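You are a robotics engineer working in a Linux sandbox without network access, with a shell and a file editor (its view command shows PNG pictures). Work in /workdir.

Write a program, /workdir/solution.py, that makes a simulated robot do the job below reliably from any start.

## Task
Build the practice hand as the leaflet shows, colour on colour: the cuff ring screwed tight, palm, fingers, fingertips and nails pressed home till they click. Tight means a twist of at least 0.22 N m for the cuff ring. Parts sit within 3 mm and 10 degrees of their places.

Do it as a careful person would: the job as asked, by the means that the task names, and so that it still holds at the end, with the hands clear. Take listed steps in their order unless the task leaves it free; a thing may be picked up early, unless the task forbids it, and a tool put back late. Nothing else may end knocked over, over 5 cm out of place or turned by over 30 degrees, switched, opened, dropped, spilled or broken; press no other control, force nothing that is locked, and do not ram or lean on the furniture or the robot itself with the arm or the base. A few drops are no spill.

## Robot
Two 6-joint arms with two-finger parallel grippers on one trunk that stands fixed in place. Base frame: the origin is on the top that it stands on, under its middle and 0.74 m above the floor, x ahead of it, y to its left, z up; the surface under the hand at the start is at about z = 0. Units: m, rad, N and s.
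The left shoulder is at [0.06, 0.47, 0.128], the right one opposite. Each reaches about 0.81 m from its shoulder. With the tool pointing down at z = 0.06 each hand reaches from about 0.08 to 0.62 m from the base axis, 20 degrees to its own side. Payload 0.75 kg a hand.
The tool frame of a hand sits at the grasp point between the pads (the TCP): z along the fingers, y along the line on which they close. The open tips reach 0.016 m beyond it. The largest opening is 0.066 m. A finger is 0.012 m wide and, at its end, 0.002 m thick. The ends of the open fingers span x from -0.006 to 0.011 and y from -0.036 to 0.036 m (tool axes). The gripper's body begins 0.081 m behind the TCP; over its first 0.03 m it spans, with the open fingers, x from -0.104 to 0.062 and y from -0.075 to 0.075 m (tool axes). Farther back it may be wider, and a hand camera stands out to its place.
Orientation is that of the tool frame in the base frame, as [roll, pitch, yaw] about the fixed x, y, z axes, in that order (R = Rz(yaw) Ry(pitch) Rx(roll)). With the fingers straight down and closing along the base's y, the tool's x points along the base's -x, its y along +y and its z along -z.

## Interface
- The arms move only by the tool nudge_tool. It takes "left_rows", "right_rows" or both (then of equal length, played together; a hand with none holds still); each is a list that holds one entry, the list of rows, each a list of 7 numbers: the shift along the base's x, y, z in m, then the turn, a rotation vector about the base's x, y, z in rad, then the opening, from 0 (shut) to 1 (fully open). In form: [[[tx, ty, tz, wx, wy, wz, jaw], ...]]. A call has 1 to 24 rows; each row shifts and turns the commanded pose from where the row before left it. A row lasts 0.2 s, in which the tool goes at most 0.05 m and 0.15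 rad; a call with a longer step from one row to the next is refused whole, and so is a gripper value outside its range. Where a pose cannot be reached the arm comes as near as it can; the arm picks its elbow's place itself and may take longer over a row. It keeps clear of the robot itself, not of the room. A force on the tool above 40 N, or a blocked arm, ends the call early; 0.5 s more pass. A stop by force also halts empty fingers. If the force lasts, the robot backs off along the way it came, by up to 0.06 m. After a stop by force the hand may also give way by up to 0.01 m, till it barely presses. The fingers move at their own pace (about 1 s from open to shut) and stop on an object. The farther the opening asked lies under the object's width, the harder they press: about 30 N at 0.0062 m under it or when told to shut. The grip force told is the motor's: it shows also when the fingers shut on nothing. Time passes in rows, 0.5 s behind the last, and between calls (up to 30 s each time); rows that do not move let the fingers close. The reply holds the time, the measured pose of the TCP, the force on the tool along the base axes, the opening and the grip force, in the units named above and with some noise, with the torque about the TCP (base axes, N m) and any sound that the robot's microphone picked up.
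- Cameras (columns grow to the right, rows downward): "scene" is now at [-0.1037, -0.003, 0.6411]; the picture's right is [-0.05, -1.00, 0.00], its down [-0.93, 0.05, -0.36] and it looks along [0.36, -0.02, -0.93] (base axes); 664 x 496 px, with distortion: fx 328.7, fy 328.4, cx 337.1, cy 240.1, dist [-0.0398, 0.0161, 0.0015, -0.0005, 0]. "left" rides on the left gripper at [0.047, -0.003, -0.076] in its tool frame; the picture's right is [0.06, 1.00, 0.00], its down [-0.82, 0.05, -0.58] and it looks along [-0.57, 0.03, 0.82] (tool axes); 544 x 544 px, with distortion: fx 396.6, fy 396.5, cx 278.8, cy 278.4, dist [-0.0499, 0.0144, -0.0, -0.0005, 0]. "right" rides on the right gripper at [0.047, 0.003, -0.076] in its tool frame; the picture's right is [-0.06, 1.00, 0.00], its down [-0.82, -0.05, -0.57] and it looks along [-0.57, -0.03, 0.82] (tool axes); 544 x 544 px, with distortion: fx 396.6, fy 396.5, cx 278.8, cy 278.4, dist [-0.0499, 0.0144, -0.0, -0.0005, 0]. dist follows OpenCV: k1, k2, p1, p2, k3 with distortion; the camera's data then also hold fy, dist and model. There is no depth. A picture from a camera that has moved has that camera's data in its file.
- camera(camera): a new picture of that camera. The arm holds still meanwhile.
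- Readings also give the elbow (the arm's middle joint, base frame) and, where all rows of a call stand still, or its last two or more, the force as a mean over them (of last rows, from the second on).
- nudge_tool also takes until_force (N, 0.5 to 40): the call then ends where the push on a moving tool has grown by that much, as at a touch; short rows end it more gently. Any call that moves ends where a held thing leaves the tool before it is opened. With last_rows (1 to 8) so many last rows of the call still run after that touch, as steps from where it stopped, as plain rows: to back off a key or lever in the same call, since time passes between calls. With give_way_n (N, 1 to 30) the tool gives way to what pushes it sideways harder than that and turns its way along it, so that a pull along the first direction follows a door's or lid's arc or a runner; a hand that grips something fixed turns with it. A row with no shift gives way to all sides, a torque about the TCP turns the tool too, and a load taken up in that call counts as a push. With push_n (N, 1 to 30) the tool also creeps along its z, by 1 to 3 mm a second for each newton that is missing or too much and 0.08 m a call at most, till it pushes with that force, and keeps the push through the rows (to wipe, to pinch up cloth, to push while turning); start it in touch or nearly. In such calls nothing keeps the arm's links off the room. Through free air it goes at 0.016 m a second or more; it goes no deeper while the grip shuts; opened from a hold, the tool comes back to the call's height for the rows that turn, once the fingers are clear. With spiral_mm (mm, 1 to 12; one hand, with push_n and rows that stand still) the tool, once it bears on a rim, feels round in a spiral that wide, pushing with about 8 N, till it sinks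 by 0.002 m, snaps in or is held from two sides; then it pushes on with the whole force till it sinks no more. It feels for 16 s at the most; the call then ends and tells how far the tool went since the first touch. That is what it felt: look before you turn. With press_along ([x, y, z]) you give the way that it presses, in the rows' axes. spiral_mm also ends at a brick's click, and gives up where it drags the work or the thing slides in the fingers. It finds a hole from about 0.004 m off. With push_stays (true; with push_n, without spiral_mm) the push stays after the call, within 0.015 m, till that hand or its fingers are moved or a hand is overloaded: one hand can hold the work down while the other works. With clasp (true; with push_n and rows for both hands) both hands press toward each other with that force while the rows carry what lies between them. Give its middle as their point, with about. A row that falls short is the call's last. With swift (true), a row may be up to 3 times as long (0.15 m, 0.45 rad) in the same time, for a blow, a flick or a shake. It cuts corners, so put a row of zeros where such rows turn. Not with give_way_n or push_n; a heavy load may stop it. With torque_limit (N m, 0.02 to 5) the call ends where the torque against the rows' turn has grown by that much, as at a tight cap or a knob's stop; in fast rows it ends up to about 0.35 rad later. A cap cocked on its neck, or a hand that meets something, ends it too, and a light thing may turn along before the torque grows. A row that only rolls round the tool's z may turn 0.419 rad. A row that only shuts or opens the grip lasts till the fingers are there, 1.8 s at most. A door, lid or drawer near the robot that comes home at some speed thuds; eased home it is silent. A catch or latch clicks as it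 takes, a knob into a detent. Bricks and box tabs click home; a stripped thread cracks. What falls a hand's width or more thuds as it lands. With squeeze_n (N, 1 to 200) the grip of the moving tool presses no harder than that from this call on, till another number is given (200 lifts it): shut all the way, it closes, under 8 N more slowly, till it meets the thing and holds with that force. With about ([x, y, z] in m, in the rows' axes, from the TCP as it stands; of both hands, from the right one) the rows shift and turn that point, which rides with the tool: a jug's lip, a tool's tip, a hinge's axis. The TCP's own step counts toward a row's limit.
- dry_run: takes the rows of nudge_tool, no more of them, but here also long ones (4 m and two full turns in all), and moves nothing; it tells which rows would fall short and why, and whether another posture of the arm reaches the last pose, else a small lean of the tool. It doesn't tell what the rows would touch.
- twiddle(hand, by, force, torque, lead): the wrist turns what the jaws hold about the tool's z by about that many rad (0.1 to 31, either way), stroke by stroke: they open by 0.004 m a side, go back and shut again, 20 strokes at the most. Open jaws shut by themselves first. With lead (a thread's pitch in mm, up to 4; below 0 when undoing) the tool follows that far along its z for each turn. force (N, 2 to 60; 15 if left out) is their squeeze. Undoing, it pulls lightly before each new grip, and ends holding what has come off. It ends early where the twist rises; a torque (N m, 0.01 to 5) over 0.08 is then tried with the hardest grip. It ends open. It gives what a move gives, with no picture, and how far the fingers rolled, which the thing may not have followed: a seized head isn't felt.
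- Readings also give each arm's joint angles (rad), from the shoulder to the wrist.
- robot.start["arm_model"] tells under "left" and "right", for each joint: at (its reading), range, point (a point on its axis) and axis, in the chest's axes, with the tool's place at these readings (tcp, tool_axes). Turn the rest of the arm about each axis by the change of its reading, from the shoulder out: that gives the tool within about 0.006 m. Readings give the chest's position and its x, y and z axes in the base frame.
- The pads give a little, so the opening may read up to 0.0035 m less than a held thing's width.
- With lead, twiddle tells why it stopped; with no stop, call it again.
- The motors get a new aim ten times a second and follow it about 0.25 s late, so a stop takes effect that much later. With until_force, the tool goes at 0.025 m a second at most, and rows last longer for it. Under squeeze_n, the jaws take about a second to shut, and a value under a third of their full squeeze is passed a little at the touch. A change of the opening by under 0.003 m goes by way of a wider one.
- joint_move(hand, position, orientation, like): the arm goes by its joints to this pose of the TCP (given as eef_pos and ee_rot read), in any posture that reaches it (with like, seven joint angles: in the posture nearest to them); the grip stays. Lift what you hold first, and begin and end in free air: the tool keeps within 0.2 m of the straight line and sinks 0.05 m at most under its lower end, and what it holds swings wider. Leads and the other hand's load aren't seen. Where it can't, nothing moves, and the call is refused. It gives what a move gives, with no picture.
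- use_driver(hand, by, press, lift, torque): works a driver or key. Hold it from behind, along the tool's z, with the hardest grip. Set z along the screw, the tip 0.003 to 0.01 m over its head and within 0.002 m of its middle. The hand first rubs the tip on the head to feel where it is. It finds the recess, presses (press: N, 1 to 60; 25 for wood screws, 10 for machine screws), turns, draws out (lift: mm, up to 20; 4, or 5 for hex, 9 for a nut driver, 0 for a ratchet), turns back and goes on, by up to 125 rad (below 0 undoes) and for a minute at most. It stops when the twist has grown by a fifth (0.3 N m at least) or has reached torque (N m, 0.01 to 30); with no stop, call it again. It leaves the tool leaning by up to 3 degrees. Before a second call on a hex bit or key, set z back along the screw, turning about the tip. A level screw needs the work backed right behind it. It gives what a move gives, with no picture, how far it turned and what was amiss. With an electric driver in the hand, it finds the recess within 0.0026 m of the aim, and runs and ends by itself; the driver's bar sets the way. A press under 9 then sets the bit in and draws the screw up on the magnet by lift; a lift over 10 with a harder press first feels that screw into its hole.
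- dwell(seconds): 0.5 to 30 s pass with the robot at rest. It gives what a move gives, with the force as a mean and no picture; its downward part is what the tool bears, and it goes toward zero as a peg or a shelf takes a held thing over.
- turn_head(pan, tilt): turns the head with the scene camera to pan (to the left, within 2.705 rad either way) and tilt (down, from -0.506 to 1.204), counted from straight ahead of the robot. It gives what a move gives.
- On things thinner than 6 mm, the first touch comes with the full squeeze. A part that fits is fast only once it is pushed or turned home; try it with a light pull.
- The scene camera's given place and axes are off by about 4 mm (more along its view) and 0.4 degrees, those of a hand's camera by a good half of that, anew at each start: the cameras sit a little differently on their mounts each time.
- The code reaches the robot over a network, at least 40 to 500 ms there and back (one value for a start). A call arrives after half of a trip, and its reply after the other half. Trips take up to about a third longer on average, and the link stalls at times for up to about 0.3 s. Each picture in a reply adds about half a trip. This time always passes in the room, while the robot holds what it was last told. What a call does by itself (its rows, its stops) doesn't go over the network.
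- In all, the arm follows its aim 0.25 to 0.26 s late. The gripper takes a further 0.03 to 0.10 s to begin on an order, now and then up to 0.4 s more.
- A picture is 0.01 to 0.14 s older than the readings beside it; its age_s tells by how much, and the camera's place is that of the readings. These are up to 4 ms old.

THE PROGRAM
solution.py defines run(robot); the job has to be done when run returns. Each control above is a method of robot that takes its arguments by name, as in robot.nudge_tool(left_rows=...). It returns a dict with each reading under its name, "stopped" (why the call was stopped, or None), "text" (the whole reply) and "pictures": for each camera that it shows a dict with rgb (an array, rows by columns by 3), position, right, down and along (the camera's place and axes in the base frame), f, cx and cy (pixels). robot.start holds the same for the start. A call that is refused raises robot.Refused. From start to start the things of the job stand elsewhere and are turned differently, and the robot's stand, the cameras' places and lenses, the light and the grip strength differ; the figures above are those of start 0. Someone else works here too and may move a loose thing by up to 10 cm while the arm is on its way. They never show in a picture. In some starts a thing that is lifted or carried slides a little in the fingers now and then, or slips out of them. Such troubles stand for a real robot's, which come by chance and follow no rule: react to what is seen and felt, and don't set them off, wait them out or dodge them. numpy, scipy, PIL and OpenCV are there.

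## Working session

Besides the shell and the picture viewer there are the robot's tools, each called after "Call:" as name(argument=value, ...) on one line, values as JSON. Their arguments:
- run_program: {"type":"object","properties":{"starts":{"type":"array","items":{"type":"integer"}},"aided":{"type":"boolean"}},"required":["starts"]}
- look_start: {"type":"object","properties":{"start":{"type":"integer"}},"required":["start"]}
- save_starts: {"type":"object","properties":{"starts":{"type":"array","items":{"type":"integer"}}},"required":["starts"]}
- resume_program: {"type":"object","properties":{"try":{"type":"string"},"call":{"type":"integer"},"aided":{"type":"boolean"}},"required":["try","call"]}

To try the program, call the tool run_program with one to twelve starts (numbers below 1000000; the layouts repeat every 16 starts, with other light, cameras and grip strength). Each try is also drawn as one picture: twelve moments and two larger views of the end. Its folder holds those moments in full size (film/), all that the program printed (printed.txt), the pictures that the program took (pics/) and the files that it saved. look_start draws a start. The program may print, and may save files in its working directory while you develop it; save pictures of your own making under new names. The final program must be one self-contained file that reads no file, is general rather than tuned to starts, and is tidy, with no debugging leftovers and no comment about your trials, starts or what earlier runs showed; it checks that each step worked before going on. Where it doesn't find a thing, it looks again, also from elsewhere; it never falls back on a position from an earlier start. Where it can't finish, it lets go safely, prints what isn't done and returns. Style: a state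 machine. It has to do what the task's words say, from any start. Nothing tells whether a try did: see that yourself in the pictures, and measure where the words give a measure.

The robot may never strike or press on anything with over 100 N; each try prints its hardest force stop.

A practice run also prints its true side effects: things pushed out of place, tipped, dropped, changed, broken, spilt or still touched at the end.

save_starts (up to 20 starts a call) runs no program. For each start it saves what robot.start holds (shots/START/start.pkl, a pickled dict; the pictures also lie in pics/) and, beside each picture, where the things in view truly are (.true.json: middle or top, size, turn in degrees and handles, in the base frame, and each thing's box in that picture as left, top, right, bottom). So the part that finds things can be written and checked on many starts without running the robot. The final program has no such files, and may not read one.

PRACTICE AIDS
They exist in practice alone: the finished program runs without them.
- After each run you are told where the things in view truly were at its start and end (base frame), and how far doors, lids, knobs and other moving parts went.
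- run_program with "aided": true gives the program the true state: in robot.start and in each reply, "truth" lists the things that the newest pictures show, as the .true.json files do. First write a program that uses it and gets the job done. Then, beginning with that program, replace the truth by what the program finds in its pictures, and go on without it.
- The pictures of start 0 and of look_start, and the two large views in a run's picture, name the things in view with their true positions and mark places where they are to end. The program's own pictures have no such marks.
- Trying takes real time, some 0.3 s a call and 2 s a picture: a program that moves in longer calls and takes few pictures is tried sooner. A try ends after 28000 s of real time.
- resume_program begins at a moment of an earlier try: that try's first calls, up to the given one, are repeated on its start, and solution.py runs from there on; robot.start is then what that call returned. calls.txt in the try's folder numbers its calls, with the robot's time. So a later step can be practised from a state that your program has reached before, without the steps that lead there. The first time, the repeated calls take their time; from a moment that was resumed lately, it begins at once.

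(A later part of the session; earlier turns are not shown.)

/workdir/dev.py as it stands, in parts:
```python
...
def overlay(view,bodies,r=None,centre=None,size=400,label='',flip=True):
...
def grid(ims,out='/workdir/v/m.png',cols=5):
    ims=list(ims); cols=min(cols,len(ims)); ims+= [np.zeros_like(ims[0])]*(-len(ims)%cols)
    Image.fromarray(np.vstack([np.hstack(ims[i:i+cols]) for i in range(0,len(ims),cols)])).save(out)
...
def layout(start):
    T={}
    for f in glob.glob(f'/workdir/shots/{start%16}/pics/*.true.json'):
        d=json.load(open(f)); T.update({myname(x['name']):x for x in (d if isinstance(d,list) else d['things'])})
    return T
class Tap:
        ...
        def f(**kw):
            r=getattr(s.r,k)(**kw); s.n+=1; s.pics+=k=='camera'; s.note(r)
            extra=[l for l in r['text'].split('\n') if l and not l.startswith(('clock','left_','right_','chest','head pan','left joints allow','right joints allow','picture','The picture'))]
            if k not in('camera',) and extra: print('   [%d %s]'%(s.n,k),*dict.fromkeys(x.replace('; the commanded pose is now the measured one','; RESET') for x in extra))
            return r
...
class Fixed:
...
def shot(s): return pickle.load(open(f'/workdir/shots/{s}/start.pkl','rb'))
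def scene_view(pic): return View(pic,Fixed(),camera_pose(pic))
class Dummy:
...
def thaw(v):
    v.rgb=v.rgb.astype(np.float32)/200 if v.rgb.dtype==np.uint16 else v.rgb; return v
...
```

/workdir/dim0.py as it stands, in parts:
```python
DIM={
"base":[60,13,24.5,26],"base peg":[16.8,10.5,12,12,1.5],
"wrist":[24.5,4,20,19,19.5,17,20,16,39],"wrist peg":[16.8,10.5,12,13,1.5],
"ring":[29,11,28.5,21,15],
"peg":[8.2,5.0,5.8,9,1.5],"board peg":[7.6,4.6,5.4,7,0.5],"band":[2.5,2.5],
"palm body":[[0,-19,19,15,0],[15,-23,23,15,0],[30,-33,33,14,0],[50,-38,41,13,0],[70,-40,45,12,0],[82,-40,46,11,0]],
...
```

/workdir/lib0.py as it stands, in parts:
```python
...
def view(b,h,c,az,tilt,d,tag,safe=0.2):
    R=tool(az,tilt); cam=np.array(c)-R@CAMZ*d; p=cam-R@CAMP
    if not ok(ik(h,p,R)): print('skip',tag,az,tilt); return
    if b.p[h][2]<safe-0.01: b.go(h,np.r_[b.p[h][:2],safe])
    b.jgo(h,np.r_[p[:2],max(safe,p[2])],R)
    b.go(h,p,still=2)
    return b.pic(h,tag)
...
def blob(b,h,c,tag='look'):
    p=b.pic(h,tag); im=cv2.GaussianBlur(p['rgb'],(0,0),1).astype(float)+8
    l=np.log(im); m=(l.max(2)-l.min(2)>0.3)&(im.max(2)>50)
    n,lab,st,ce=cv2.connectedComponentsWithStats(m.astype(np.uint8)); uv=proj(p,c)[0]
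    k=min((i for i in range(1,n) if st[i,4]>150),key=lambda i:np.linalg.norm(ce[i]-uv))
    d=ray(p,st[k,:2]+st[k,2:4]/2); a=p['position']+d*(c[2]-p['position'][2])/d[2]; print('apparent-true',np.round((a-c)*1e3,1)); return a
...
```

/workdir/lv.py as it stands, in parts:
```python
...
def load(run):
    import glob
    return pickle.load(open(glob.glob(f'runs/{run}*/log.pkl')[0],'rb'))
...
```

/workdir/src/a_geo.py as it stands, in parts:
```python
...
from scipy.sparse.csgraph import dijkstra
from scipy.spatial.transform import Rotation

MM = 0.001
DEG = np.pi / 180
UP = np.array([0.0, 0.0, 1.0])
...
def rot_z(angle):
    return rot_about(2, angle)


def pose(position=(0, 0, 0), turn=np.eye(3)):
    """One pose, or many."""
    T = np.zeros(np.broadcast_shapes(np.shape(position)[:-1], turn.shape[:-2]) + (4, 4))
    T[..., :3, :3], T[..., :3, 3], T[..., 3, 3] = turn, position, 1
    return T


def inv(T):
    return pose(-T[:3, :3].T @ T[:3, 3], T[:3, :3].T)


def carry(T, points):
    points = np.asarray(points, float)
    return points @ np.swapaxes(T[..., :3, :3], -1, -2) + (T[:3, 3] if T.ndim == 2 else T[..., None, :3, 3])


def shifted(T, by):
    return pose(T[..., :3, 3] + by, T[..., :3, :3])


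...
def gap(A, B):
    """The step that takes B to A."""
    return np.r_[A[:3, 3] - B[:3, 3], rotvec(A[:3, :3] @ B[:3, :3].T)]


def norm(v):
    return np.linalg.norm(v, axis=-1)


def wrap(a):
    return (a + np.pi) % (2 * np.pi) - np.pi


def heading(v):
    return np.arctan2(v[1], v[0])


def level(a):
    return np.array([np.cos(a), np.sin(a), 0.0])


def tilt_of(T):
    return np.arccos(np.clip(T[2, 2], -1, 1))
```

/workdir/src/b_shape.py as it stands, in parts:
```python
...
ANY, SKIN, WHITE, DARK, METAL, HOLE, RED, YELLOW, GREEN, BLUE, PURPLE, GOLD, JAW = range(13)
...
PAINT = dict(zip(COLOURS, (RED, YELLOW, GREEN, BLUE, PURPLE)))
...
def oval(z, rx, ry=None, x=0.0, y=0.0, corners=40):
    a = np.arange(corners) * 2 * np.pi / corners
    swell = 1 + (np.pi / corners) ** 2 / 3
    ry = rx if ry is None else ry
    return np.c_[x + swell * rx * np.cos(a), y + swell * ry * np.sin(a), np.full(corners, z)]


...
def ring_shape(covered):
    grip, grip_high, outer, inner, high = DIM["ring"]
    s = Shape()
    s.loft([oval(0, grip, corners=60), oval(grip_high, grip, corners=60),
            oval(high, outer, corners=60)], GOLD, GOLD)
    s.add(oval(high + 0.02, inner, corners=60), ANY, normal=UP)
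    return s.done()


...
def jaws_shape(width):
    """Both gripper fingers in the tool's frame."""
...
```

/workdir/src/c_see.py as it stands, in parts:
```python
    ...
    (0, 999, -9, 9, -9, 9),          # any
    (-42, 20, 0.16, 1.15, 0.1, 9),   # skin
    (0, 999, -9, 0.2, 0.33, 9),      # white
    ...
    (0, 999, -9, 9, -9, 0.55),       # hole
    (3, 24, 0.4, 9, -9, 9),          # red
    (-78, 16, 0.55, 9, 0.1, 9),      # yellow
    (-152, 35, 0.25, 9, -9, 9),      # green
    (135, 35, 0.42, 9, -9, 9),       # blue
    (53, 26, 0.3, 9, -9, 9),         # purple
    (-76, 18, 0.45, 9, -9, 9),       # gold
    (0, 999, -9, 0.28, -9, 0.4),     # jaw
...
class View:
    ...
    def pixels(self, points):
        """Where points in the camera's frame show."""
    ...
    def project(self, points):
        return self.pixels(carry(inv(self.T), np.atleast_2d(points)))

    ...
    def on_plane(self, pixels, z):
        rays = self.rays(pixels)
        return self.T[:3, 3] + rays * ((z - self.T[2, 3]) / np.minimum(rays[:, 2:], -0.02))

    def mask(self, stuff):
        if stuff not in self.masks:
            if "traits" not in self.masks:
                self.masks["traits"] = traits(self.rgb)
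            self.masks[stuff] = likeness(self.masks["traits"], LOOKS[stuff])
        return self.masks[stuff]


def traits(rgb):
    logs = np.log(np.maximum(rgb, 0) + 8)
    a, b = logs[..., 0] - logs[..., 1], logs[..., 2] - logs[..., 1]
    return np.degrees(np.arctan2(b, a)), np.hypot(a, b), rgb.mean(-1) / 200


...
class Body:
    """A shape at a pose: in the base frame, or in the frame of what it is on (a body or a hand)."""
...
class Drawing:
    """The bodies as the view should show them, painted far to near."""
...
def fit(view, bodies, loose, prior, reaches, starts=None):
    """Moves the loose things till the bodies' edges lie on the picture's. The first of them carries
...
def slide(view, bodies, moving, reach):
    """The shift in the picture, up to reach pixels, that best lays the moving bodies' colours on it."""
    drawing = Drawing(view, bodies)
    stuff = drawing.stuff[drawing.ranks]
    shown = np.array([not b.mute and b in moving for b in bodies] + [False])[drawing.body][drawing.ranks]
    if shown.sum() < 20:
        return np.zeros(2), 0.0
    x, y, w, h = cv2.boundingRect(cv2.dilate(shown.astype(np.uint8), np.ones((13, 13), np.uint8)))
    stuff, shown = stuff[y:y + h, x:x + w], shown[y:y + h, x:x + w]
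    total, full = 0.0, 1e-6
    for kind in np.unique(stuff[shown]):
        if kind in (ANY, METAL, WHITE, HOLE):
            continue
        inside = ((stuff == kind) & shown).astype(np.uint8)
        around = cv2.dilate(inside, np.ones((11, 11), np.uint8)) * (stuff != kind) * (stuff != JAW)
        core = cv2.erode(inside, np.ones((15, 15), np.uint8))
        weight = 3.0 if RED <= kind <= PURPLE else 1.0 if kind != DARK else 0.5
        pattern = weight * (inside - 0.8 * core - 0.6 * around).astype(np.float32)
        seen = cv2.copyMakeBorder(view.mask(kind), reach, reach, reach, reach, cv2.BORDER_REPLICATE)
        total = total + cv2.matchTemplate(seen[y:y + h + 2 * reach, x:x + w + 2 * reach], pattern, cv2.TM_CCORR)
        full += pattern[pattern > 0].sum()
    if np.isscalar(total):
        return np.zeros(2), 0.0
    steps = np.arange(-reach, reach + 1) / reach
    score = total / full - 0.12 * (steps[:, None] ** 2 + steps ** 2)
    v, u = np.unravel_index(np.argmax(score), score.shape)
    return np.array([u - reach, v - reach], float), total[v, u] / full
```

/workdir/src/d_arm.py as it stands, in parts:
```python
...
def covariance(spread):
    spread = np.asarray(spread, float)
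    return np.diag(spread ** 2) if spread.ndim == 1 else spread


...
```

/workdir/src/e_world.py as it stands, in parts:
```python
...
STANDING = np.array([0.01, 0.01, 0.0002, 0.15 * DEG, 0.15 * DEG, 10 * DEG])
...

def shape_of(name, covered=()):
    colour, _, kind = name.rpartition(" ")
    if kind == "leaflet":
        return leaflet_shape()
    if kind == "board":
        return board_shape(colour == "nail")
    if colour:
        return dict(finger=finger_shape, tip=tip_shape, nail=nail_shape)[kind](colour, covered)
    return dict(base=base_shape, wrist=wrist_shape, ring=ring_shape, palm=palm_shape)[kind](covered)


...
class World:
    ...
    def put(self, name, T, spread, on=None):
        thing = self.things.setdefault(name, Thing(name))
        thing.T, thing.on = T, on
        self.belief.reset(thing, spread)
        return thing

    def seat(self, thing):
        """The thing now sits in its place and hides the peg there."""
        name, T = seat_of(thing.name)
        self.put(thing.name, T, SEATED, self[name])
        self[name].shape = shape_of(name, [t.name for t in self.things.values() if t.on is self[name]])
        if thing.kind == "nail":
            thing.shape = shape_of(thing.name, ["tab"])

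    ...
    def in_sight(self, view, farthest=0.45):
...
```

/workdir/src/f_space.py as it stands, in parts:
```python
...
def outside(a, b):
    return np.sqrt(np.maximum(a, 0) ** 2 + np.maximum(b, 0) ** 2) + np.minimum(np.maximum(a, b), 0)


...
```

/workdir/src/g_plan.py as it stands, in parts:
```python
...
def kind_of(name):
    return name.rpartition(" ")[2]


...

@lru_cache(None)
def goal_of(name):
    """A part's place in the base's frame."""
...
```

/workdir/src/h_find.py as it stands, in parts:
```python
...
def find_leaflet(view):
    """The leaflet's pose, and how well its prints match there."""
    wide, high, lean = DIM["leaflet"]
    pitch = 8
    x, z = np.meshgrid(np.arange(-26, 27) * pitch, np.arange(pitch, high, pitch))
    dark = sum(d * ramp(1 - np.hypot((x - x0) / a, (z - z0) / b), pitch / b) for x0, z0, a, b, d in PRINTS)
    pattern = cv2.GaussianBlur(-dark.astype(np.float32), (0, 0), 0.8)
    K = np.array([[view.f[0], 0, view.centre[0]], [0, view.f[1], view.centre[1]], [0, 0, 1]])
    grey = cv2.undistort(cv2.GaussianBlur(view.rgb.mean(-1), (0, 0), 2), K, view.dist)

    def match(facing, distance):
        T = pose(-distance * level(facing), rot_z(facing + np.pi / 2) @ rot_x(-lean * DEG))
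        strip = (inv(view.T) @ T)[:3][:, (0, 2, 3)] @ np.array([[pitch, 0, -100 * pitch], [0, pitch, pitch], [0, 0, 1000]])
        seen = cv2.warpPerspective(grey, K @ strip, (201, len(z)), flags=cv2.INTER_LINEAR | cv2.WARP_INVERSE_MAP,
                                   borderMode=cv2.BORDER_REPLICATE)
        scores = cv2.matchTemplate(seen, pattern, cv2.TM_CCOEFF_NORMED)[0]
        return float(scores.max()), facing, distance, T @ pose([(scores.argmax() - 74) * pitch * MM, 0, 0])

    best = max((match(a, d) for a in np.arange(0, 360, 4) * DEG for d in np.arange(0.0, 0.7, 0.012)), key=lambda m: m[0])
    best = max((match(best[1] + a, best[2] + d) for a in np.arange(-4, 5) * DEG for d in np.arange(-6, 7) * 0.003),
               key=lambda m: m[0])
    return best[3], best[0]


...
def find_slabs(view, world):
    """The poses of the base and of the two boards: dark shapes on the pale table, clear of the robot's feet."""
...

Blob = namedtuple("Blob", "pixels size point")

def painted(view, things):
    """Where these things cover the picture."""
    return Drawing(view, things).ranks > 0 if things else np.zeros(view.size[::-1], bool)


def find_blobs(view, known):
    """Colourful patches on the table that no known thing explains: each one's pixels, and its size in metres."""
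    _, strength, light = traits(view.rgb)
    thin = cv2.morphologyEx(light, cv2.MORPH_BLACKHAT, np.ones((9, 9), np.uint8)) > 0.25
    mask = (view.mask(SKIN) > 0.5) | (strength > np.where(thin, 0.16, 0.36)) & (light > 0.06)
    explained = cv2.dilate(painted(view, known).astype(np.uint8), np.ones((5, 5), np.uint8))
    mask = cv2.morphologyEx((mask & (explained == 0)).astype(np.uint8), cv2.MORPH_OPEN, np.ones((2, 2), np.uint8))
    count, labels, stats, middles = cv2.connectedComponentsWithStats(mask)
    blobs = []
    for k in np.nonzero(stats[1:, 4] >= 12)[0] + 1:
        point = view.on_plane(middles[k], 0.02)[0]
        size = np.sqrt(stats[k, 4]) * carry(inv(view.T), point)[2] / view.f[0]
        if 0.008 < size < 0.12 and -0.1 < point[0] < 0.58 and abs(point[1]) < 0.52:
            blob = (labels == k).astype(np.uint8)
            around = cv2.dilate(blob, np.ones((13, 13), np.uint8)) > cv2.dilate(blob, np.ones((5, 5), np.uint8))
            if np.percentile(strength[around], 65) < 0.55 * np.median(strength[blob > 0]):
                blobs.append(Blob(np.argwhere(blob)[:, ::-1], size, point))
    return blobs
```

```bash
cd /workdir; cat > t.py <<'E'
from dev import *
D=pickle.load(open(glob.glob('runs/025*/data.pkl')[0],'rb'))
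v=scene_view(D['scene']); im=np.clip(v.rgb,0,255).astype(np.uint8); T=D['leaflet']
cv2.polylines(im,[v.project(carry(T,np.array([[-212,0,0],[212,0,0],[212,0,302],[-212,0,302]])*MM)).astype(np.int32)],True,(0,255,0),1)
ims=[cv2.resize(im,(330,330))]
for d in D['views']:
    v=thaw(d['view']); B=[Body(shape_of(k),T) for k,T in d['things'].items() if k!='leaflet']
    ims.append(overlay(v,B,size=330,label=d['name']+' '+d['side']))
grid(ims,cols=6)
E
python3 t.py
```

```text
(no output)
```

View /workdir/v/m.png

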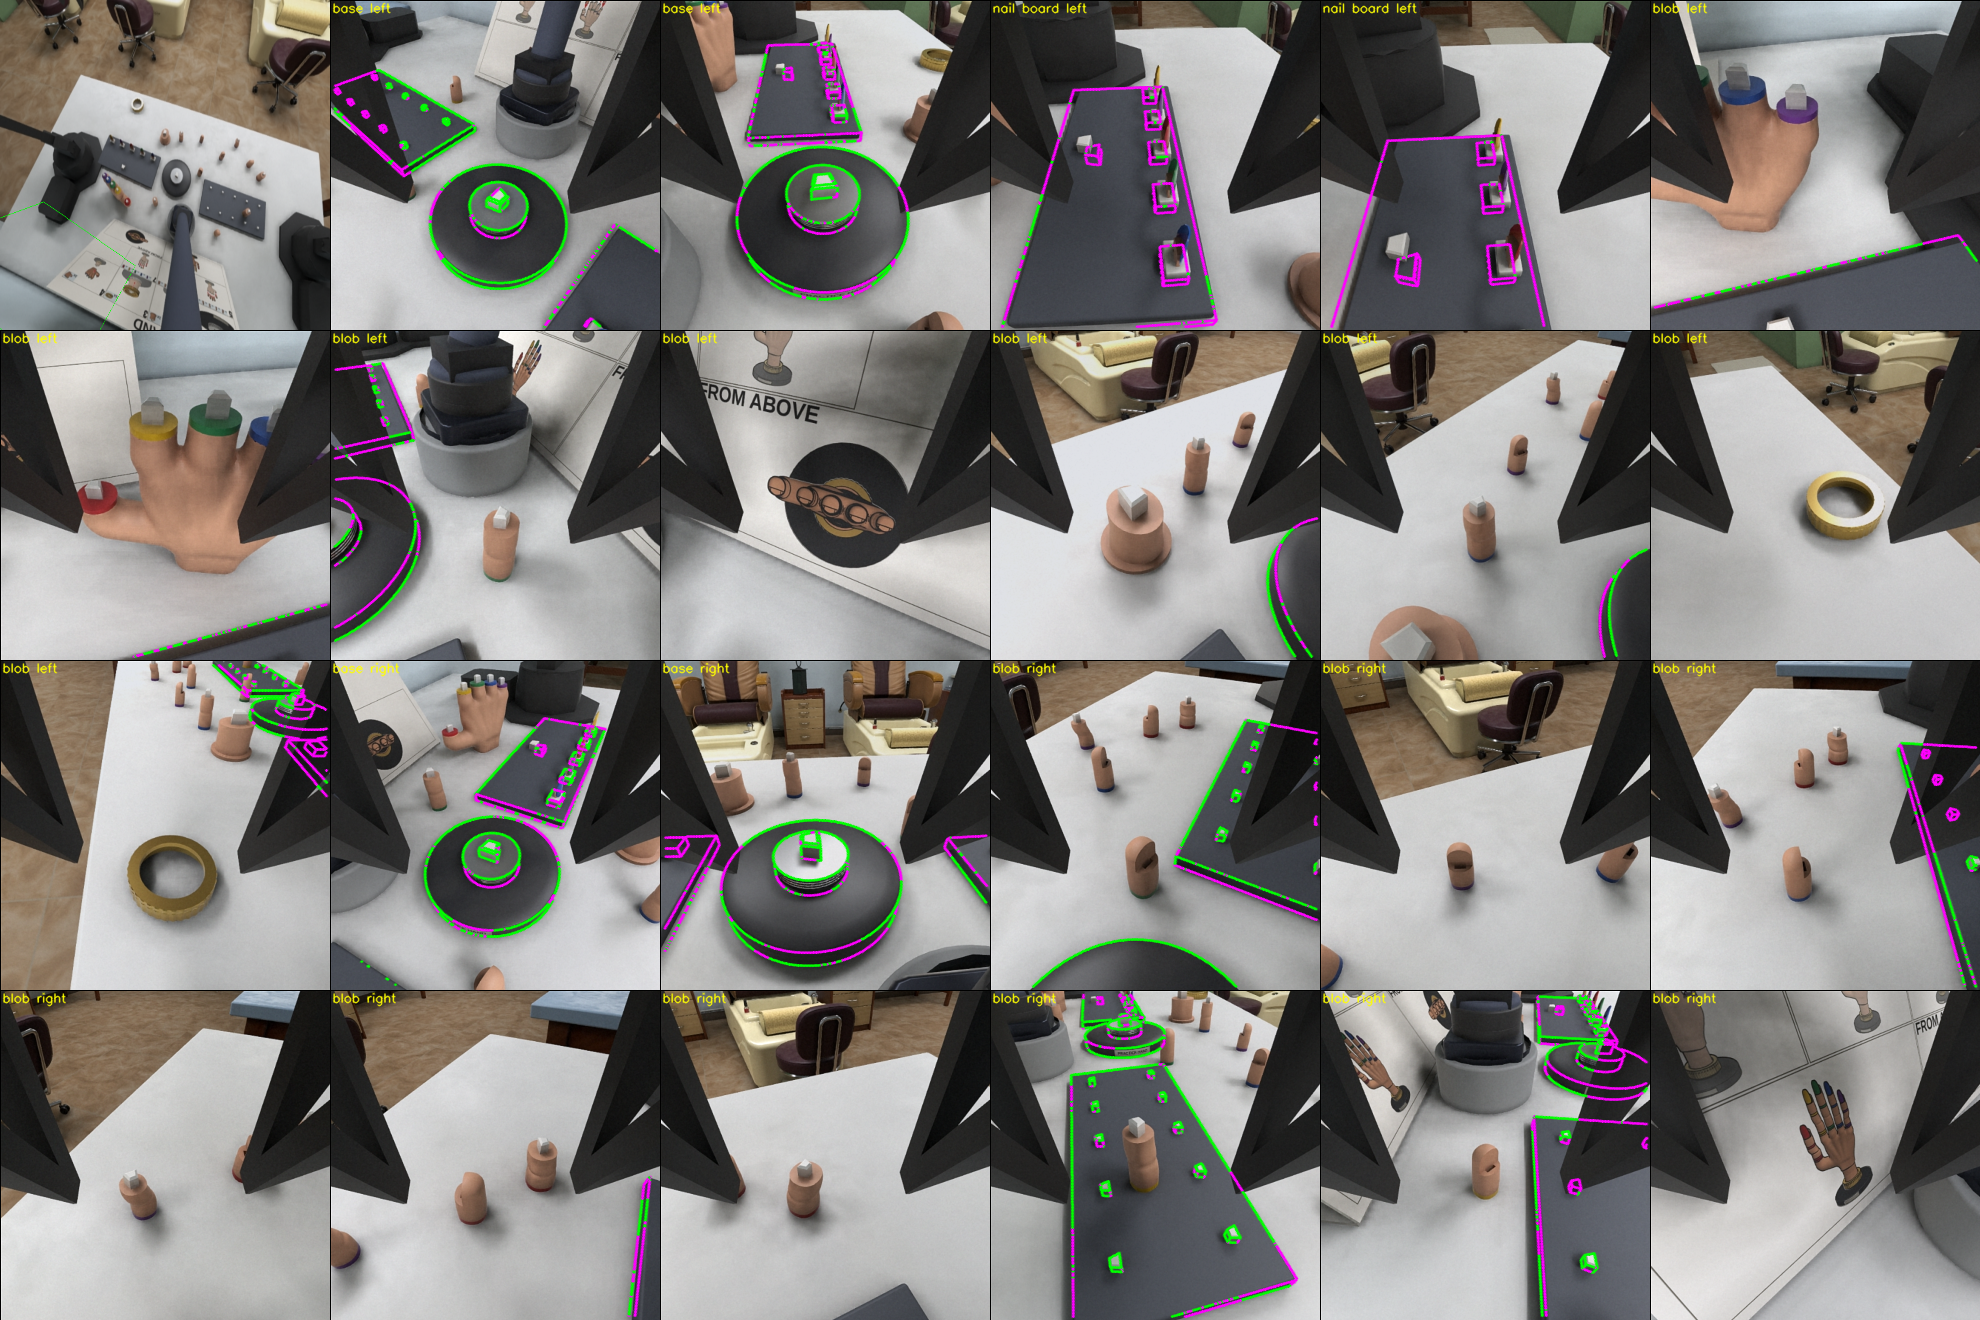

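```bash
cd /workdir; python3 - <<'E'
p='src/h_find.py'; s=open(p).read()
s=s.replace('''    grey = cv2.undistort(cv2.GaussianBlur(view.rgb.mean(-1), (0, 0), 2), K, view.dist)
''','''    grey = view.rgb.mean(-1) + 20
    grey = grey / cv2.morphologyEx(grey, cv2.MORPH_CLOSE, np.ones((41, 41), np.uint8))
    grey = cv2.undistort(cv2.GaussianBlur(grey - 1, (0, 0), 2), K, view.dist)
''')
s=s.replace('''flags=cv2.INTER_LINEAR | cv2.WARP_INVERSE_MAP,
                                   borderMode=cv2.BORDER_REPLICATE)''','''flags=cv2.INTER_LINEAR | cv2.WARP_INVERSE_MAP)''')
s+='''

Guess = namedtuple("Guess", "score name T doubt")
SPINS = np.arange(8) * 45 * DEG


@lru_cache(None)
def rests_of(name):
    """The turns in which a part can rest, by kind of rest; those of one kind look nearly alike."""
    shape, kind = shape_of(name), kind_of(name)
    facets = ConvexHull(shape.points).equations

    def lying(side):
        way = level(side)
        reach = -(facets[:, :3] @ shape.middle + facets[:, 3]) / np.maximum(facets[:, :3] @ way, 1e-6)
        up = -facets[reach.argmin(), :3]
        across = np.cross(up, UP) / norm(np.cross(up, UP))
        return np.array([np.cross(across, up), across, up])

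    headings = rot_z(np.arange(0, 360, 15) * DEG)
    if kind == "ring":
        return [[np.eye(3)]]
    if kind == "base":
        return [list(rot_z(SPINS))]
    if kind in ("palm", "nail"):
        flat = [[turn @ lying(side)] for side in (-np.pi / 2, np.pi / 2) for turn in headings]
        return flat + [[turn] for turn in headings if kind == "palm"]
    rolls = [lying(side) for side in SPINS]
    return [list(rot_z(SPINS))] + [[turn @ roll for roll in rolls] for turn in headings]


def ground_under(world, point):
    """The height of the board, of the base's plate or of the table."""
    for name in ("nail board", "finger board", "base"):
        if name in world.things:
            block = world[name].shape.blocks[0]
            x, y = np.abs(carry(inv(world[name].place), point)[:2]) - block[3:5] + block[6]
            if outside(x, y) < block[6]:
                return 2 * block[5]
    return 0.0


def resting(world, view, shape, turn, pixel):
    """The pose in which a part so turned rests with its middle behind this pixel."""
    high = -((shape.points - shape.middle) @ turn[2]).min()
    ground = ground_under(world, view.on_plane(pixel, high + DIM["board"][2] * MM)[0])
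    return pose(view.on_plane(pixel, high + ground)[0] - turn @ shape.middle, turn)


def overlap(view, bodies, body):
    """How well the body's colours cover the same in the picture, and stop at its outline."""
    drawing = Drawing(view, bodies)
    owner, stuff = drawing.body[drawing.ranks], drawing.stuff[drawing.ranks]
    own = owner == bodies.index(body)
    near = (cv2.dilate(own.astype(np.uint8), np.ones((25, 25), np.uint8)) > 0) & (own | (stuff != SKIN)) & (stuff != JAW)
    shares = []
    for kinds in ((SKIN,), (RED, YELLOW, GREEN, BLUE, PURPLE), (GOLD,)):
        drawn = {kind: (own & (stuff == kind))[near] for kind in kinds}
        pairs = [(is_kind, view.mask(kind)[near]) for kind, is_kind in drawn.items() if is_kind.any()]
        if pairs:
            shares.append(sum(seen[is_kind].sum() for is_kind, seen in pairs)
                          / sum(np.maximum(is_kind, seen).sum() for is_kind, seen in pairs))
    return np.mean(shares) if shares else 0.0


def try_poses(view, around, name, poses):
    """Fits a part to the picture from each of these poses; the best comes first."""
    guesses = []
    for T in poses:
        upright = tilt_of(T) < 0.2
        thing = Body(shape_of(name), T)
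        spread = [0.008, 0.008, 0.0015] + ([1 * DEG, 1 * DEG, 20 * DEG] if upright else [12 * DEG] * 3)
        fit(view, around + [thing], [view.carrier, thing], covariance([1e-6] * 6 + spread), (9, 6, 4, 3, 2, 2))
        score = thing.match * (thing.seen > 15)
        guesses.append(Guess(score + 0.3 * overlap(view, around + [thing], thing), name, thing.T, 0.0))
    return sorted(guesses, key=lambda guess: -guess.score)


def best_of(guesses):
    """The best guess, with how little it is ahead of the next one that says something else."""
    best, *others = sorted(guesses, key=lambda guess: -guess.score)
    rivals = [g.score for g in others if g.name != best.name or norm(gap(g.T, best.T)[3:]) > 20 * DEG]
    return best._replace(doubt=max(rivals, default=0.0) - best.score)


def recognise(world, view, around, blob, names):
    """Which of the named parts the blob is and how it rests, or None."""
    pixel, rough = blob.pixels.mean(0), []
    area = np.zeros(view.size[::-1], np.uint8)
    area[tuple(blob.pixels.T[::-1])] = 1
    area = cv2.dilate(area, np.ones((7, 7), np.uint8)) > 0
    for name in names:
        shape, colour = shape_of(name), name.rpartition(" ")[0]
        extent = np.sqrt(np.prod(np.sort(shape.high - shape.low)[1:]))
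        if not 0.25 < blob.size / extent < 2 or colour and view.mask(PAINT[colour])[area].sum() < 6:
            continue
        for turns in rests_of(name):
            thing = Body(shape, resting(world, view, shape, turns[0], pixel))
            shift, score = slide(view, around + [thing], [thing], 30)
            rough.append((score, name, [resting(world, view, shape, turn, pixel + shift) for turn in turns]))
    rough.sort(key=lambda entry: -entry[0])
    tried = [entry for k, entry in enumerate(rough) if k < 3 or k < 60 and len(entry[2]) > 1 and tilt_of(entry[2][0]) < 0.2]
    guesses = [guess for score, name, poses in tried if score > 0.5 * rough[0][0]
               for guess in try_poses(view, around, name, poses)]
    return best_of(guesses) if guesses else None
'''
open(p,'w').write(s)
p='src/a_geo.py'; s=open(p).read()
s=s.replace('from scipy.spatial.transform','from scipy.spatial import ConvexHull\nfrom scipy.spatial.transform')
open(p,'w').write(s)
p='src/b_shape.py'; s=open(p).read()
s=s.replace("oval(high, outer, corners=60)], GOLD, GOLD)","oval(high, outer, corners=60)], GOLD, GOLD)")
open(p,'w').write(s)
p='src/e_world.py'; s=open(p).read()
s=s.replace("def shape_of(name, covered=()):","@lru_cache(None)\ndef shape_of(name, covered=()):")
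s=s.replace("shape_of(name, [t.name for t in self.things.values() if t.on is self[name]])","shape_of(name, tuple(t.name for t in self.things.values() if t.on is self[name]))").replace('shape_of(thing.name, ["tab"])','shape_of(thing.name, ("tab",))')
open(p,'w').write(s)
E
cat >> dev.py <<'E'
Fixed.chain=lambda s:[s]
Fixed.place=property(lambda s:s.T)
E
cat > rec.py <<'E'
from dev import *
ims=[]; NAMES=[n for n in PARTS]
for run in sys.argv[1:]:
    D=pickle.load(open(glob.glob(f'runs/{run}*/data.pkl')[0],'rb')); w=World(Dummy(D['start']))
    T,sc=find_leaflet(scene_view(D['scene'])); print(run,'leaflet',T[:2,3],heading(T[:3,0])/DEG,sc)
    for d in D['views']:
        if d['name']!='blob': continue
        v=thaw(d['view']); w.things={}
        for k,X in d['things'].items(): w.put(k,T if k=='leaflet' else X,STANDING).mute=True
        jaws=Body(jaws_shape(d['width']),np.eye(4),v.carrier); jaws.mute=True
        around=w.in_sight(v)+[jaws]
        B=find_blobs(v,[t for t in around if t is jaws or t.name=='leaflet'])
        B=[b for b in B if norm(b.point-d['point'])<.07]
        if not B: print('  none'); continue
        b=min(B,key=lambda b:norm(b.point-d['point'])-b.size); t0=time.time(); g=recognise(w,v,around,b,NAMES)
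        if g is None: print('  None',b.size); ims.append(overlay(v,around,r=120,centre=b.pixels.mean(0),size=240)); continue
        t=D['truth'].get(g.name); th=Body(shape_of(g.name),g.T); mid=carry(g.T,th.shape.middle)
        err=(mid-t['centre'])*1e3 if t else None; dy=wrap(heading(g.T[:3,0])-t['yaw']*DEG)/DEG if t else 0
        bad=t is None or norm(err)>12 or abs(dy)>12 and g.name!='ring'
        print('%s %-13s %.2f %.2f tilt %3.0f'%('!!' if bad else '  ',g.name,g.score,g.doubt,tilt_of(g.T)/DEG),err,'%.0f'%dy,'%.1fs'%(time.time()-t0))
        ims.append(overlay(v,around+[th],r=max(70,b.size*3300),centre=v.project(mid)[0],size=240,label='%s %.2f %.2f'%(g.name,g.score,g.doubt)))
grid(ims[:48],cols=8)
E
python3 rec.py 025
```

```text
025 leaflet [-0.06  0.04] 91.0 0.6619105935096741
!! wrist         0.36 -0.00 tilt 100 [-255.2   140.08   -4.49] 101 2.9s
!! wrist         0.30 -0.00 tilt  96 [-270.68  131.31   -2.67] 28 2.9s
   green finger  1.03 -0.09 tilt   0 [-2.47  2.77  0.09] 1 1.5s
  none
   wrist         1.11 -0.13 tilt   0 [-2.28 -0.72 -2.14] -1 3.5s
!! wrist         0.25 -0.00 tilt 105 [ 10.94 -75.17  -6.61] -158 1.2s
!! yellow nail   0.43 -0.02 tilt  96 [192.05 -30.27 -27.97] 115 2.7s
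   ring          0.96 -0.64 tilt   0 [-0.5  -2.59 -1.02] 100 3.1s
   green tip     0.99 -0.11 tilt   0 [-1.05  2.3  -0.17] -1 1.6s
!! purple tip    1.01 -0.03 tilt   0 None 0 1.4s
!! red tip       0.59 -0.03 tilt 129 [ -9.82 109.02 -18.62] 77 1.6s
!! purple finger 1.02 -0.23 tilt   0 None 0 1.4s
   red tip       1.02 -0.16 tilt   1 [-1.2   2.31  0.49] -0 1.4s
   red finger    0.99 -0.36 tilt   1 [-0.63  2.25  0.1 ] -3 1.4s
   yellow finger 1.05 -0.26 tilt   0 [-0.28  1.14  0.09] -1 1.5s
   yellow tip    1.00 -0.09 tilt   0 [-1.3   2.    0.13] 0 1.6s
  none
```

View /workdir/v/m.png

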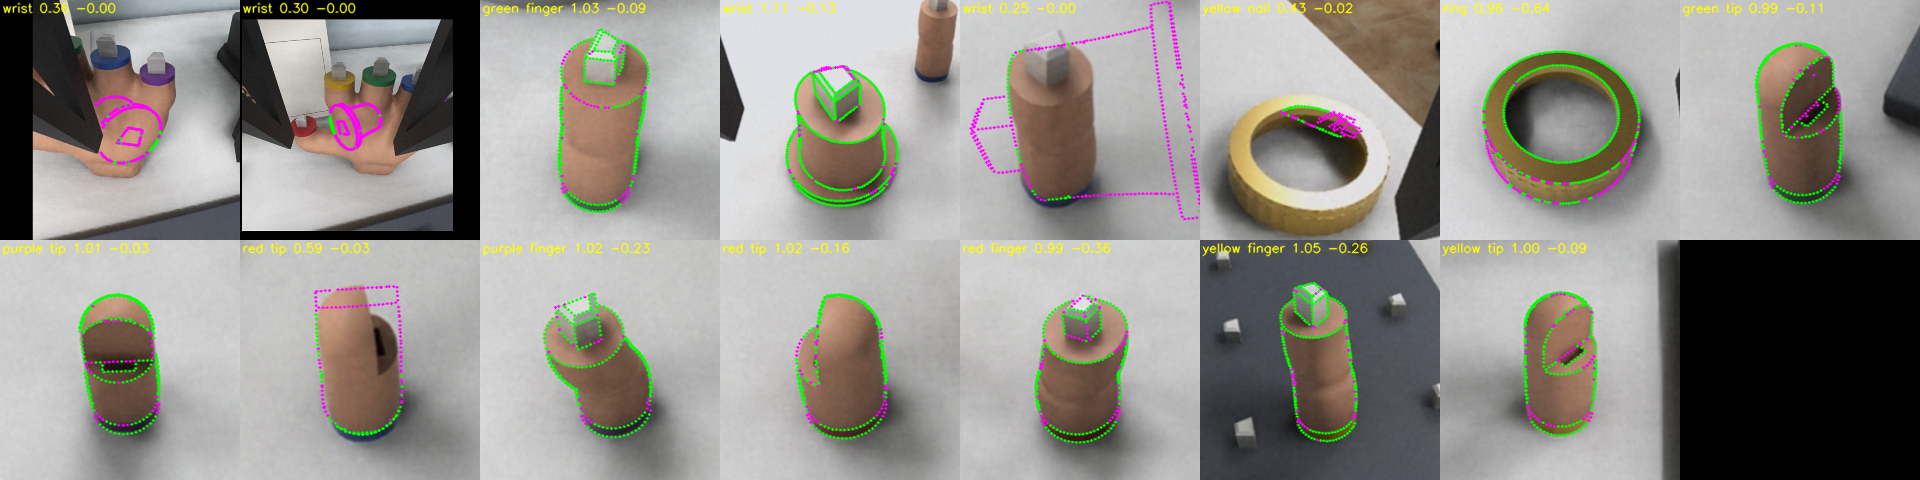

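```bash
cd /workdir; cat > t.py <<'E'
from dev import *
D=pickle.load(open(glob.glob('runs/025*/data.pkl')[0],'rb'))
ims=[]
for k,d in enumerate(D['views']):
    v=thaw(d['view']); h,s,l=traits(v.rgb); c=v.project(d['point'])[0].astype(int)
    m=np.zeros(h.shape,bool); m[max(c[1]-90,0):c[1]+90,max(c[0]-60,0):c[0]+60]=1; m&=(s>.3)&~((h>-62)&(h<-15))
    if m.sum()>10 and d['name']=='blob': print(k,m.sum(),'hue',np.percentile(h[m],[10,50,90]),'str',np.percentile(s[m],[50,90]),'light',np.median(l[m]).round(2),v.white)
E
python3 t.py
```

```text
6 90 hue [-146.48 -143.9  -132.78] str [0.38 0.45] light 0.39 [195. 191. 185.]
7 1541 hue [-67.93 -66.24 -64.14] str [0.5  0.53] light 0.48 [197. 193. 186.]
8 57 hue [103.65 116.14 120.58] str [0.45 0.53] light 0.24 [228. 226. 221.]
9 91 hue [ 98.67 111.84 116.9 ] str [0.36 0.41] light 0.21 [239. 235. 231.]
10 4025 hue [-76.62 -72.03 -69.24] str [0.55 0.65] light 0.49 [221. 219. 215.]
11 7828 hue [-73.25 -71.21 -68.66] str [0.61 0.65] light 0.43 [224. 221. 216.]
14 87 hue [-143.56 -140.55 -132.18] str [0.37 0.48] light 0.22 [196. 196. 188.]
15 136 hue [32.52 52.38 56.99] str [0.47 0.6 ] light 0.21 [185. 185. 178.]
16 91 hue [104.16 113.55 118.33] str [0.41 0.48] light 0.28 [174. 174. 167.]
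17 147 hue [32.13 52.64 55.71] str [0.47 0.59] light 0.24 [171. 171. 165.]
18 183 hue [-10.72  -3.81  -0.2 ] str [0.54 0.65] light 0.26 [185. 185. 177.]
19 209 hue [-10.88  -4.63  -0.87] str [0.59 0.79] light 0.19 [195. 195. 187.]
20 314 hue [-80.24 -76.79 -68.99] str [0.81 1.24] light 0.24 [212. 212. 204.]
21 200 hue [-75.35 -72.64 -66.57] str [0.59 0.76] light 0.45 [190. 190. 181.]
22 146 hue [-10.99  -1.22   3.96] str [0.53 0.63] light 0.24 [211. 210. 198.]
```

```bash
cd /workdir; cat > t.py <<'E'
from dev import *
for s in sorted(map(int,os.listdir('shots'))):
    st=shot(s); w=World(Dummy(st)); out=[]
    v=scene_view(st['pictures']['scene']); f=find_slabs(v,w); tr=layout(s)
    for c in ('scene','left','right'):
        v=scene_view(st['pictures'][c]); h,g,l=traits(v.rgb)
        m=np.zeros(h.shape,bool)
        for b in find_blobs(v,[]): m[tuple(b.pixels.T[::-1])]=1
        sk=cv2.erode((m&(h>-60)&(h<-20)).astype(np.uint8),np.ones((3,3)))>0
        bd=cv2.erode(painted(v,[Body(shape_of('finger board'),f[0][0]),Body(shape_of('finger board'),f[1][0])]).astype(np.uint8),np.ones((15,15)))>0
        bd&=(l<.6)&(l>.2)
        out.append('%s skin %.2f/%.0f'%(c[0],np.median(g[sk]),np.median(h[sk])) if sk.sum()>100 else ' '*15)
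        out.append('board %.2f/%.0f'%(np.median(g[bd]),np.median(h[bd])) if bd.sum()>1500 and c=='scene' else '')
    print(s,*out)
E
python3 t.py
```

```text
0 s skin 0.34/-37 board 0.09/116 l skin 0.35/-33  r skin 0.32/-33 
1 s skin 0.33/-37 board 0.08/113 l skin 0.31/-34  r skin 0.30/-34 
2 s skin 0.30/-34 board 0.08/113 l skin 0.26/-52  r skin 0.32/-34 
3 s skin 0.35/-32 board 0.09/97 l skin 0.33/-33                  
4 s skin 0.36/-32 board 0.08/97 l skin 0.32/-31  r skin 0.32/-32 
5 s skin 0.33/-33 board 0.10/113 l skin 0.39/-32                  
6 s skin 0.32/-35 board 0.09/114 l skin 0.34/-34                  
7 s skin 0.34/-34 board 0.10/113 l skin 0.33/-34  r skin 0.32/-34 
8 s skin 0.33/-34 board 0.07/103 l skin 0.30/-36                  
9 s skin 0.34/-35 board 0.07/107 l skin 0.33/-35  r skin 0.31/-34 
10 s skin 0.33/-34 board 0.10/116 l skin 0.35/-34  r skin 0.35/-34 
11 s skin 0.34/-35 board 0.08/105 l skin 0.32/-35  r skin 0.31/-34 
12 s skin 0.33/-35 board 0.10/119 l skin 0.33/-33  r skin 0.33/-32 
13 s skin 0.34/-35 board 0.09/115 l skin 0.35/-34                  
14 s skin 0.33/-33 board 0.11/115                  r skin 0.34/-32 
15 s skin 0.35/-34 board 0.07/99 l skin 0.35/-35  r skin 0.31/-33 
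16 s skin 0.35/-33 board 0.08/97 l skin 0.32/-33  r skin 0.30/-35 
17 s skin 0.35/-34 board 0.07/90 l skin 0.30/-36  r skin 0.30/-34 
18 s skin 0.31/-33 board 0.08/110 l skin 0.23/-51  r skin 0.31/-33 
19 s skin 0.33/-33 board 0.09/103 l skin 0.34/-34  r skin 0.32/-34 
20 s skin 0.34/-35 board 0.08/101 l skin 0.32/-36  r skin 0.31/-36 
21 s skin 0.36/-35 board 0.06/88 l skin 0.32/-34                  
22 s skin 0.32/-33 board 0.11/114 l skin 0.33/-34                  
23 s skin 0.36/-35 board 0.07/100 l skin 0.34/-35  r skin 0.29/-32 
24 s skin 0.33/-34 board 0.09/114 l skin 0.33/-32                  
25 s skin 0.35/-33 board 0.08/93 l skin 0.32/-36  r skin 0.32/-34 
26 s skin 0.33/-36 board 0.09/114 l skin 0.33/-35  r skin 0.35/-36 
27 s skin 0.34/-32 board 0.10/107 l skin 0.32/-35  r skin 0.31/-34 
28 s skin 0.32/-36 board 0.10/121 l skin 0.33/-35  r skin 0.34/-36 
29 s skin 0.34/-33 board 0.10/114                                  
30 s skin 0.35/-36 board 0.07/111 l skin 0.34/-36  r skin 0.33/-32 
31 s skin 0.38/-33 board 0.07/83 l skin 0.36/-36  r skin 0.34/-32 
34 s skin 0.29/-33 board 0.09/116 l skin 0.26/-51  r skin 0.32/-35 
50 s skin 0.30/-34 board 0.07/107 l skin 0.30/-52  r skin 0.28/-38 
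66 s skin 0.29/-33 board 0.09/115 l skin 0.27/-54  r skin 0.27/-52 
```

```bash
cd /workdir; python3 - <<'E'
p='src/c_see.py'; s=open(p).read()
s=s.replace("(-42, 20, 0.16, 1.15, 0.1, 9),   # skin","(-38, 19, 0.16, 1.15, 0.1, 9),   # skin")
s=s.replace("(3, 24, 0.4, 9, -9, 9),          # red","(3, 22, 0.36, 9, -9, 9),         # red")
s=s.replace("(-78, 16, 0.55, 9, 0.1, 9),      # yellow","(-78, 18, 0.46, 9, 0.1, 9),      # yellow")
s=s.replace("(-152, 35, 0.25, 9, -9, 9),      # green","(-150, 38, 0.2, 9, -9, 9),       # green")
s=s.replace("(135, 35, 0.42, 9, -9, 9),       # blue","(122, 38, 0.24, 9, -9, 9),       # blue")
s=s.replace("(53, 26, 0.3, 9, -9, 9),         # purple","(54, 28, 0.26, 9, -9, 9),        # purple")
s=s.replace("(-76, 18, 0.45, 9, -9, 9),       # gold","(-76, 18, 0.3, 9, -9, 9),        # gold")
s=s.replace("if kind in (ANY, METAL, WHITE, HOLE):","if kind in (ANY, METAL, HOLE) or kind == WHITE and SKIN in stuff[shown]:")
open(p,'w').write(s)
p='src/h_find.py'; s=open(p).read()
s=s.replace("np.where(thin, 0.16, 0.36)","np.where(thin, 0.16, 0.28)")
s=s.replace('''Blob = namedtuple("Blob", "pixels size point")''','''Blob = namedtuple("Blob", "pixels size length point")''')
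s=s.replace('''        size = np.sqrt(stats[k, 4]) * carry(inv(view.T), point)[2] / view.f[0]
''','''        grain = carry(inv(view.T), point)[2] / view.f[0]
        size = np.sqrt(stats[k, 4]) * grain
''')
s=s.replace('''                blobs.append(Blob(np.argwhere(blob)[:, ::-1], size, point))''','''                pixels = np.argwhere(blob)[:, ::-1].astype(np.int32)
                blobs.append(Blob(pixels, size, 2 * cv2.minEnclosingCircle(pixels)[1] * grain, point))''')
s=s.replace("each one's pixels, and its size in metres.","with their sizes in metres.")
a=s.index("        shape, colour = shape_of(name), name.rpartition"); b=s.index("            rough.append")
s=s[:a]+'''        shape, (colour, _, kind) = shape_of(name), name.rpartition(" ")
        length = (shape.high - shape.low).max()
        mark = PAINT[colour] if colour else GOLD if kind == "ring" else SKIN
        if blob.size < SMALLEST[kind] or blob.size > 1.7 * length or view.mask(mark)[area].sum() < 8:
            continue
        reach = int(25 + 0.5 * abs(length - blob.length) * np.sqrt(len(blob.pixels)) / blob.size)
        for turns in rests_of(name):
            thing = Body(shape, resting(world, view, shape, turns[0], pixel))
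            shift, score = slide(view, around + [thing], [thing], min(reach, 100))
'''+s[b:]
s=s.replace('''SPINS = np.arange(8) * 45 * DEG
''','''SPINS = np.arange(8) * 45 * DEG
SMALLEST = dict(wrist=0.027, ring=0.009, palm=0.045, finger=0.012, tip=0.012, nail=0.008)    # of a part's blob
''')
open(p,'w').write(s)
E
python3 rec.py 025; cat > t.py <<'E'
from dev import *
D=pickle.load(open(glob.glob('runs/025*/data.pkl')[0],'rb')); ims=[]
for k in (1,2,3,12):
    d=D['views'][k]; v=thaw(d['view']); jaws=Body(jaws_shape(d['width']),np.eye(4),v.carrier); jaws.mute=True; res=[]
    for dx in (-6,-3,0,3,6):
        for dy in (-6,-3,0,3,6):
            b=Body(shape_of('nail board'),shifted(d['things']['nail board'],np.array([dx,dy,0])*MM))
            fit(v,[b,jaws],[v.carrier,b],covariance([1e-6]*6+[.004]*3+[.02]*3),(9,6,4,3,2,2)); res.append((b.match,b.T))
    m,T=max(res,key=lambda r:r[0]); print(m,np.sort([r[0] for r in res])[::3],gap(T,d['things']['nail board'])*U); b.T=T
    ims.append(overlay(v,[b,jaws],size=490,r=190,centre=v.project(T[:3,3])[0]))
grid(ims,'v/n.png',cols=4)
E
python3 t.py
```

```text
025 leaflet [-0.06  0.04] 91.0 0.6619105935096741
!! wrist         0.39 -0.00 tilt  99 [-296.89  147.4    -3.63] -159 3.7s
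   palm          1.09 -0.83 tilt   0 [ 1.32  4.83 -2.37] -0 2.5s
   green finger  1.06 -0.09 tilt   0 [-2.47  2.78  0.11] 0 1.6s
  none
   wrist         1.11 -0.13 tilt   0 [-2.27 -0.72 -2.15] -1 1.3s
   blue finger   1.02 -0.19 tilt   0 [-4.09  0.18 -1.23] -0 1.5s
!! yellow nail   0.43 -0.08 tilt  94 [152.07 -63.69 -26.59] 132 0.8s
   ring          1.09 -0.80 tilt   0 [-0.52 -2.74 -1.23] 99 0.9s
   green tip     1.00 -0.08 tilt   0 [-1.07  2.32 -0.14] -1 1.4s
!! purple tip    1.03 -0.04 tilt   0 None 0 1.3s
   blue tip      1.05 -0.19 tilt   1 [-1.6   1.13 -0.59] -1 2.2s
!! purple finger 1.04 -0.24 tilt   0 None 0 1.4s
   red tip       1.02 -0.15 tilt   1 [-1.19  2.32  0.49] -0 1.3s
   red finger    0.99 -0.33 tilt   0 [-0.7   2.25  0.23] 1 1.2s
   yellow finger 1.06 -0.11 tilt   0 [-0.28  1.14  0.09] -1 1.4s
   yellow tip    1.02 -0.10 tilt   0 [-1.3   1.98  0.18] 1 1.3s
  none
0.4376107146180536 [0.26 0.28 0.3  0.38 0.42 0.42 0.42 0.43 0.44] [ 1.36 -2.28  4.57 -0.17  1.31 -1.4 ]
0.5085313873194058 [0.1  0.13 0.18 0.25 0.37 0.4  0.41 0.5  0.51] [ 4.04  3.57  1.88 -0.09  1.41 -1.57]
0.5208191848644482 [0.1  0.12 0.13 0.13 0.2  0.35 0.45 0.51 0.52] [ 4.81  4.46  0.49  0.3   2.04 -1.55]
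0.5894430911082877 [0.57 0.57 0.57 0.57 0.58 0.58 0.58 0.58 0.59] [-0.3   2.8  -1.27 -0.21  0.05 -0.05]
```

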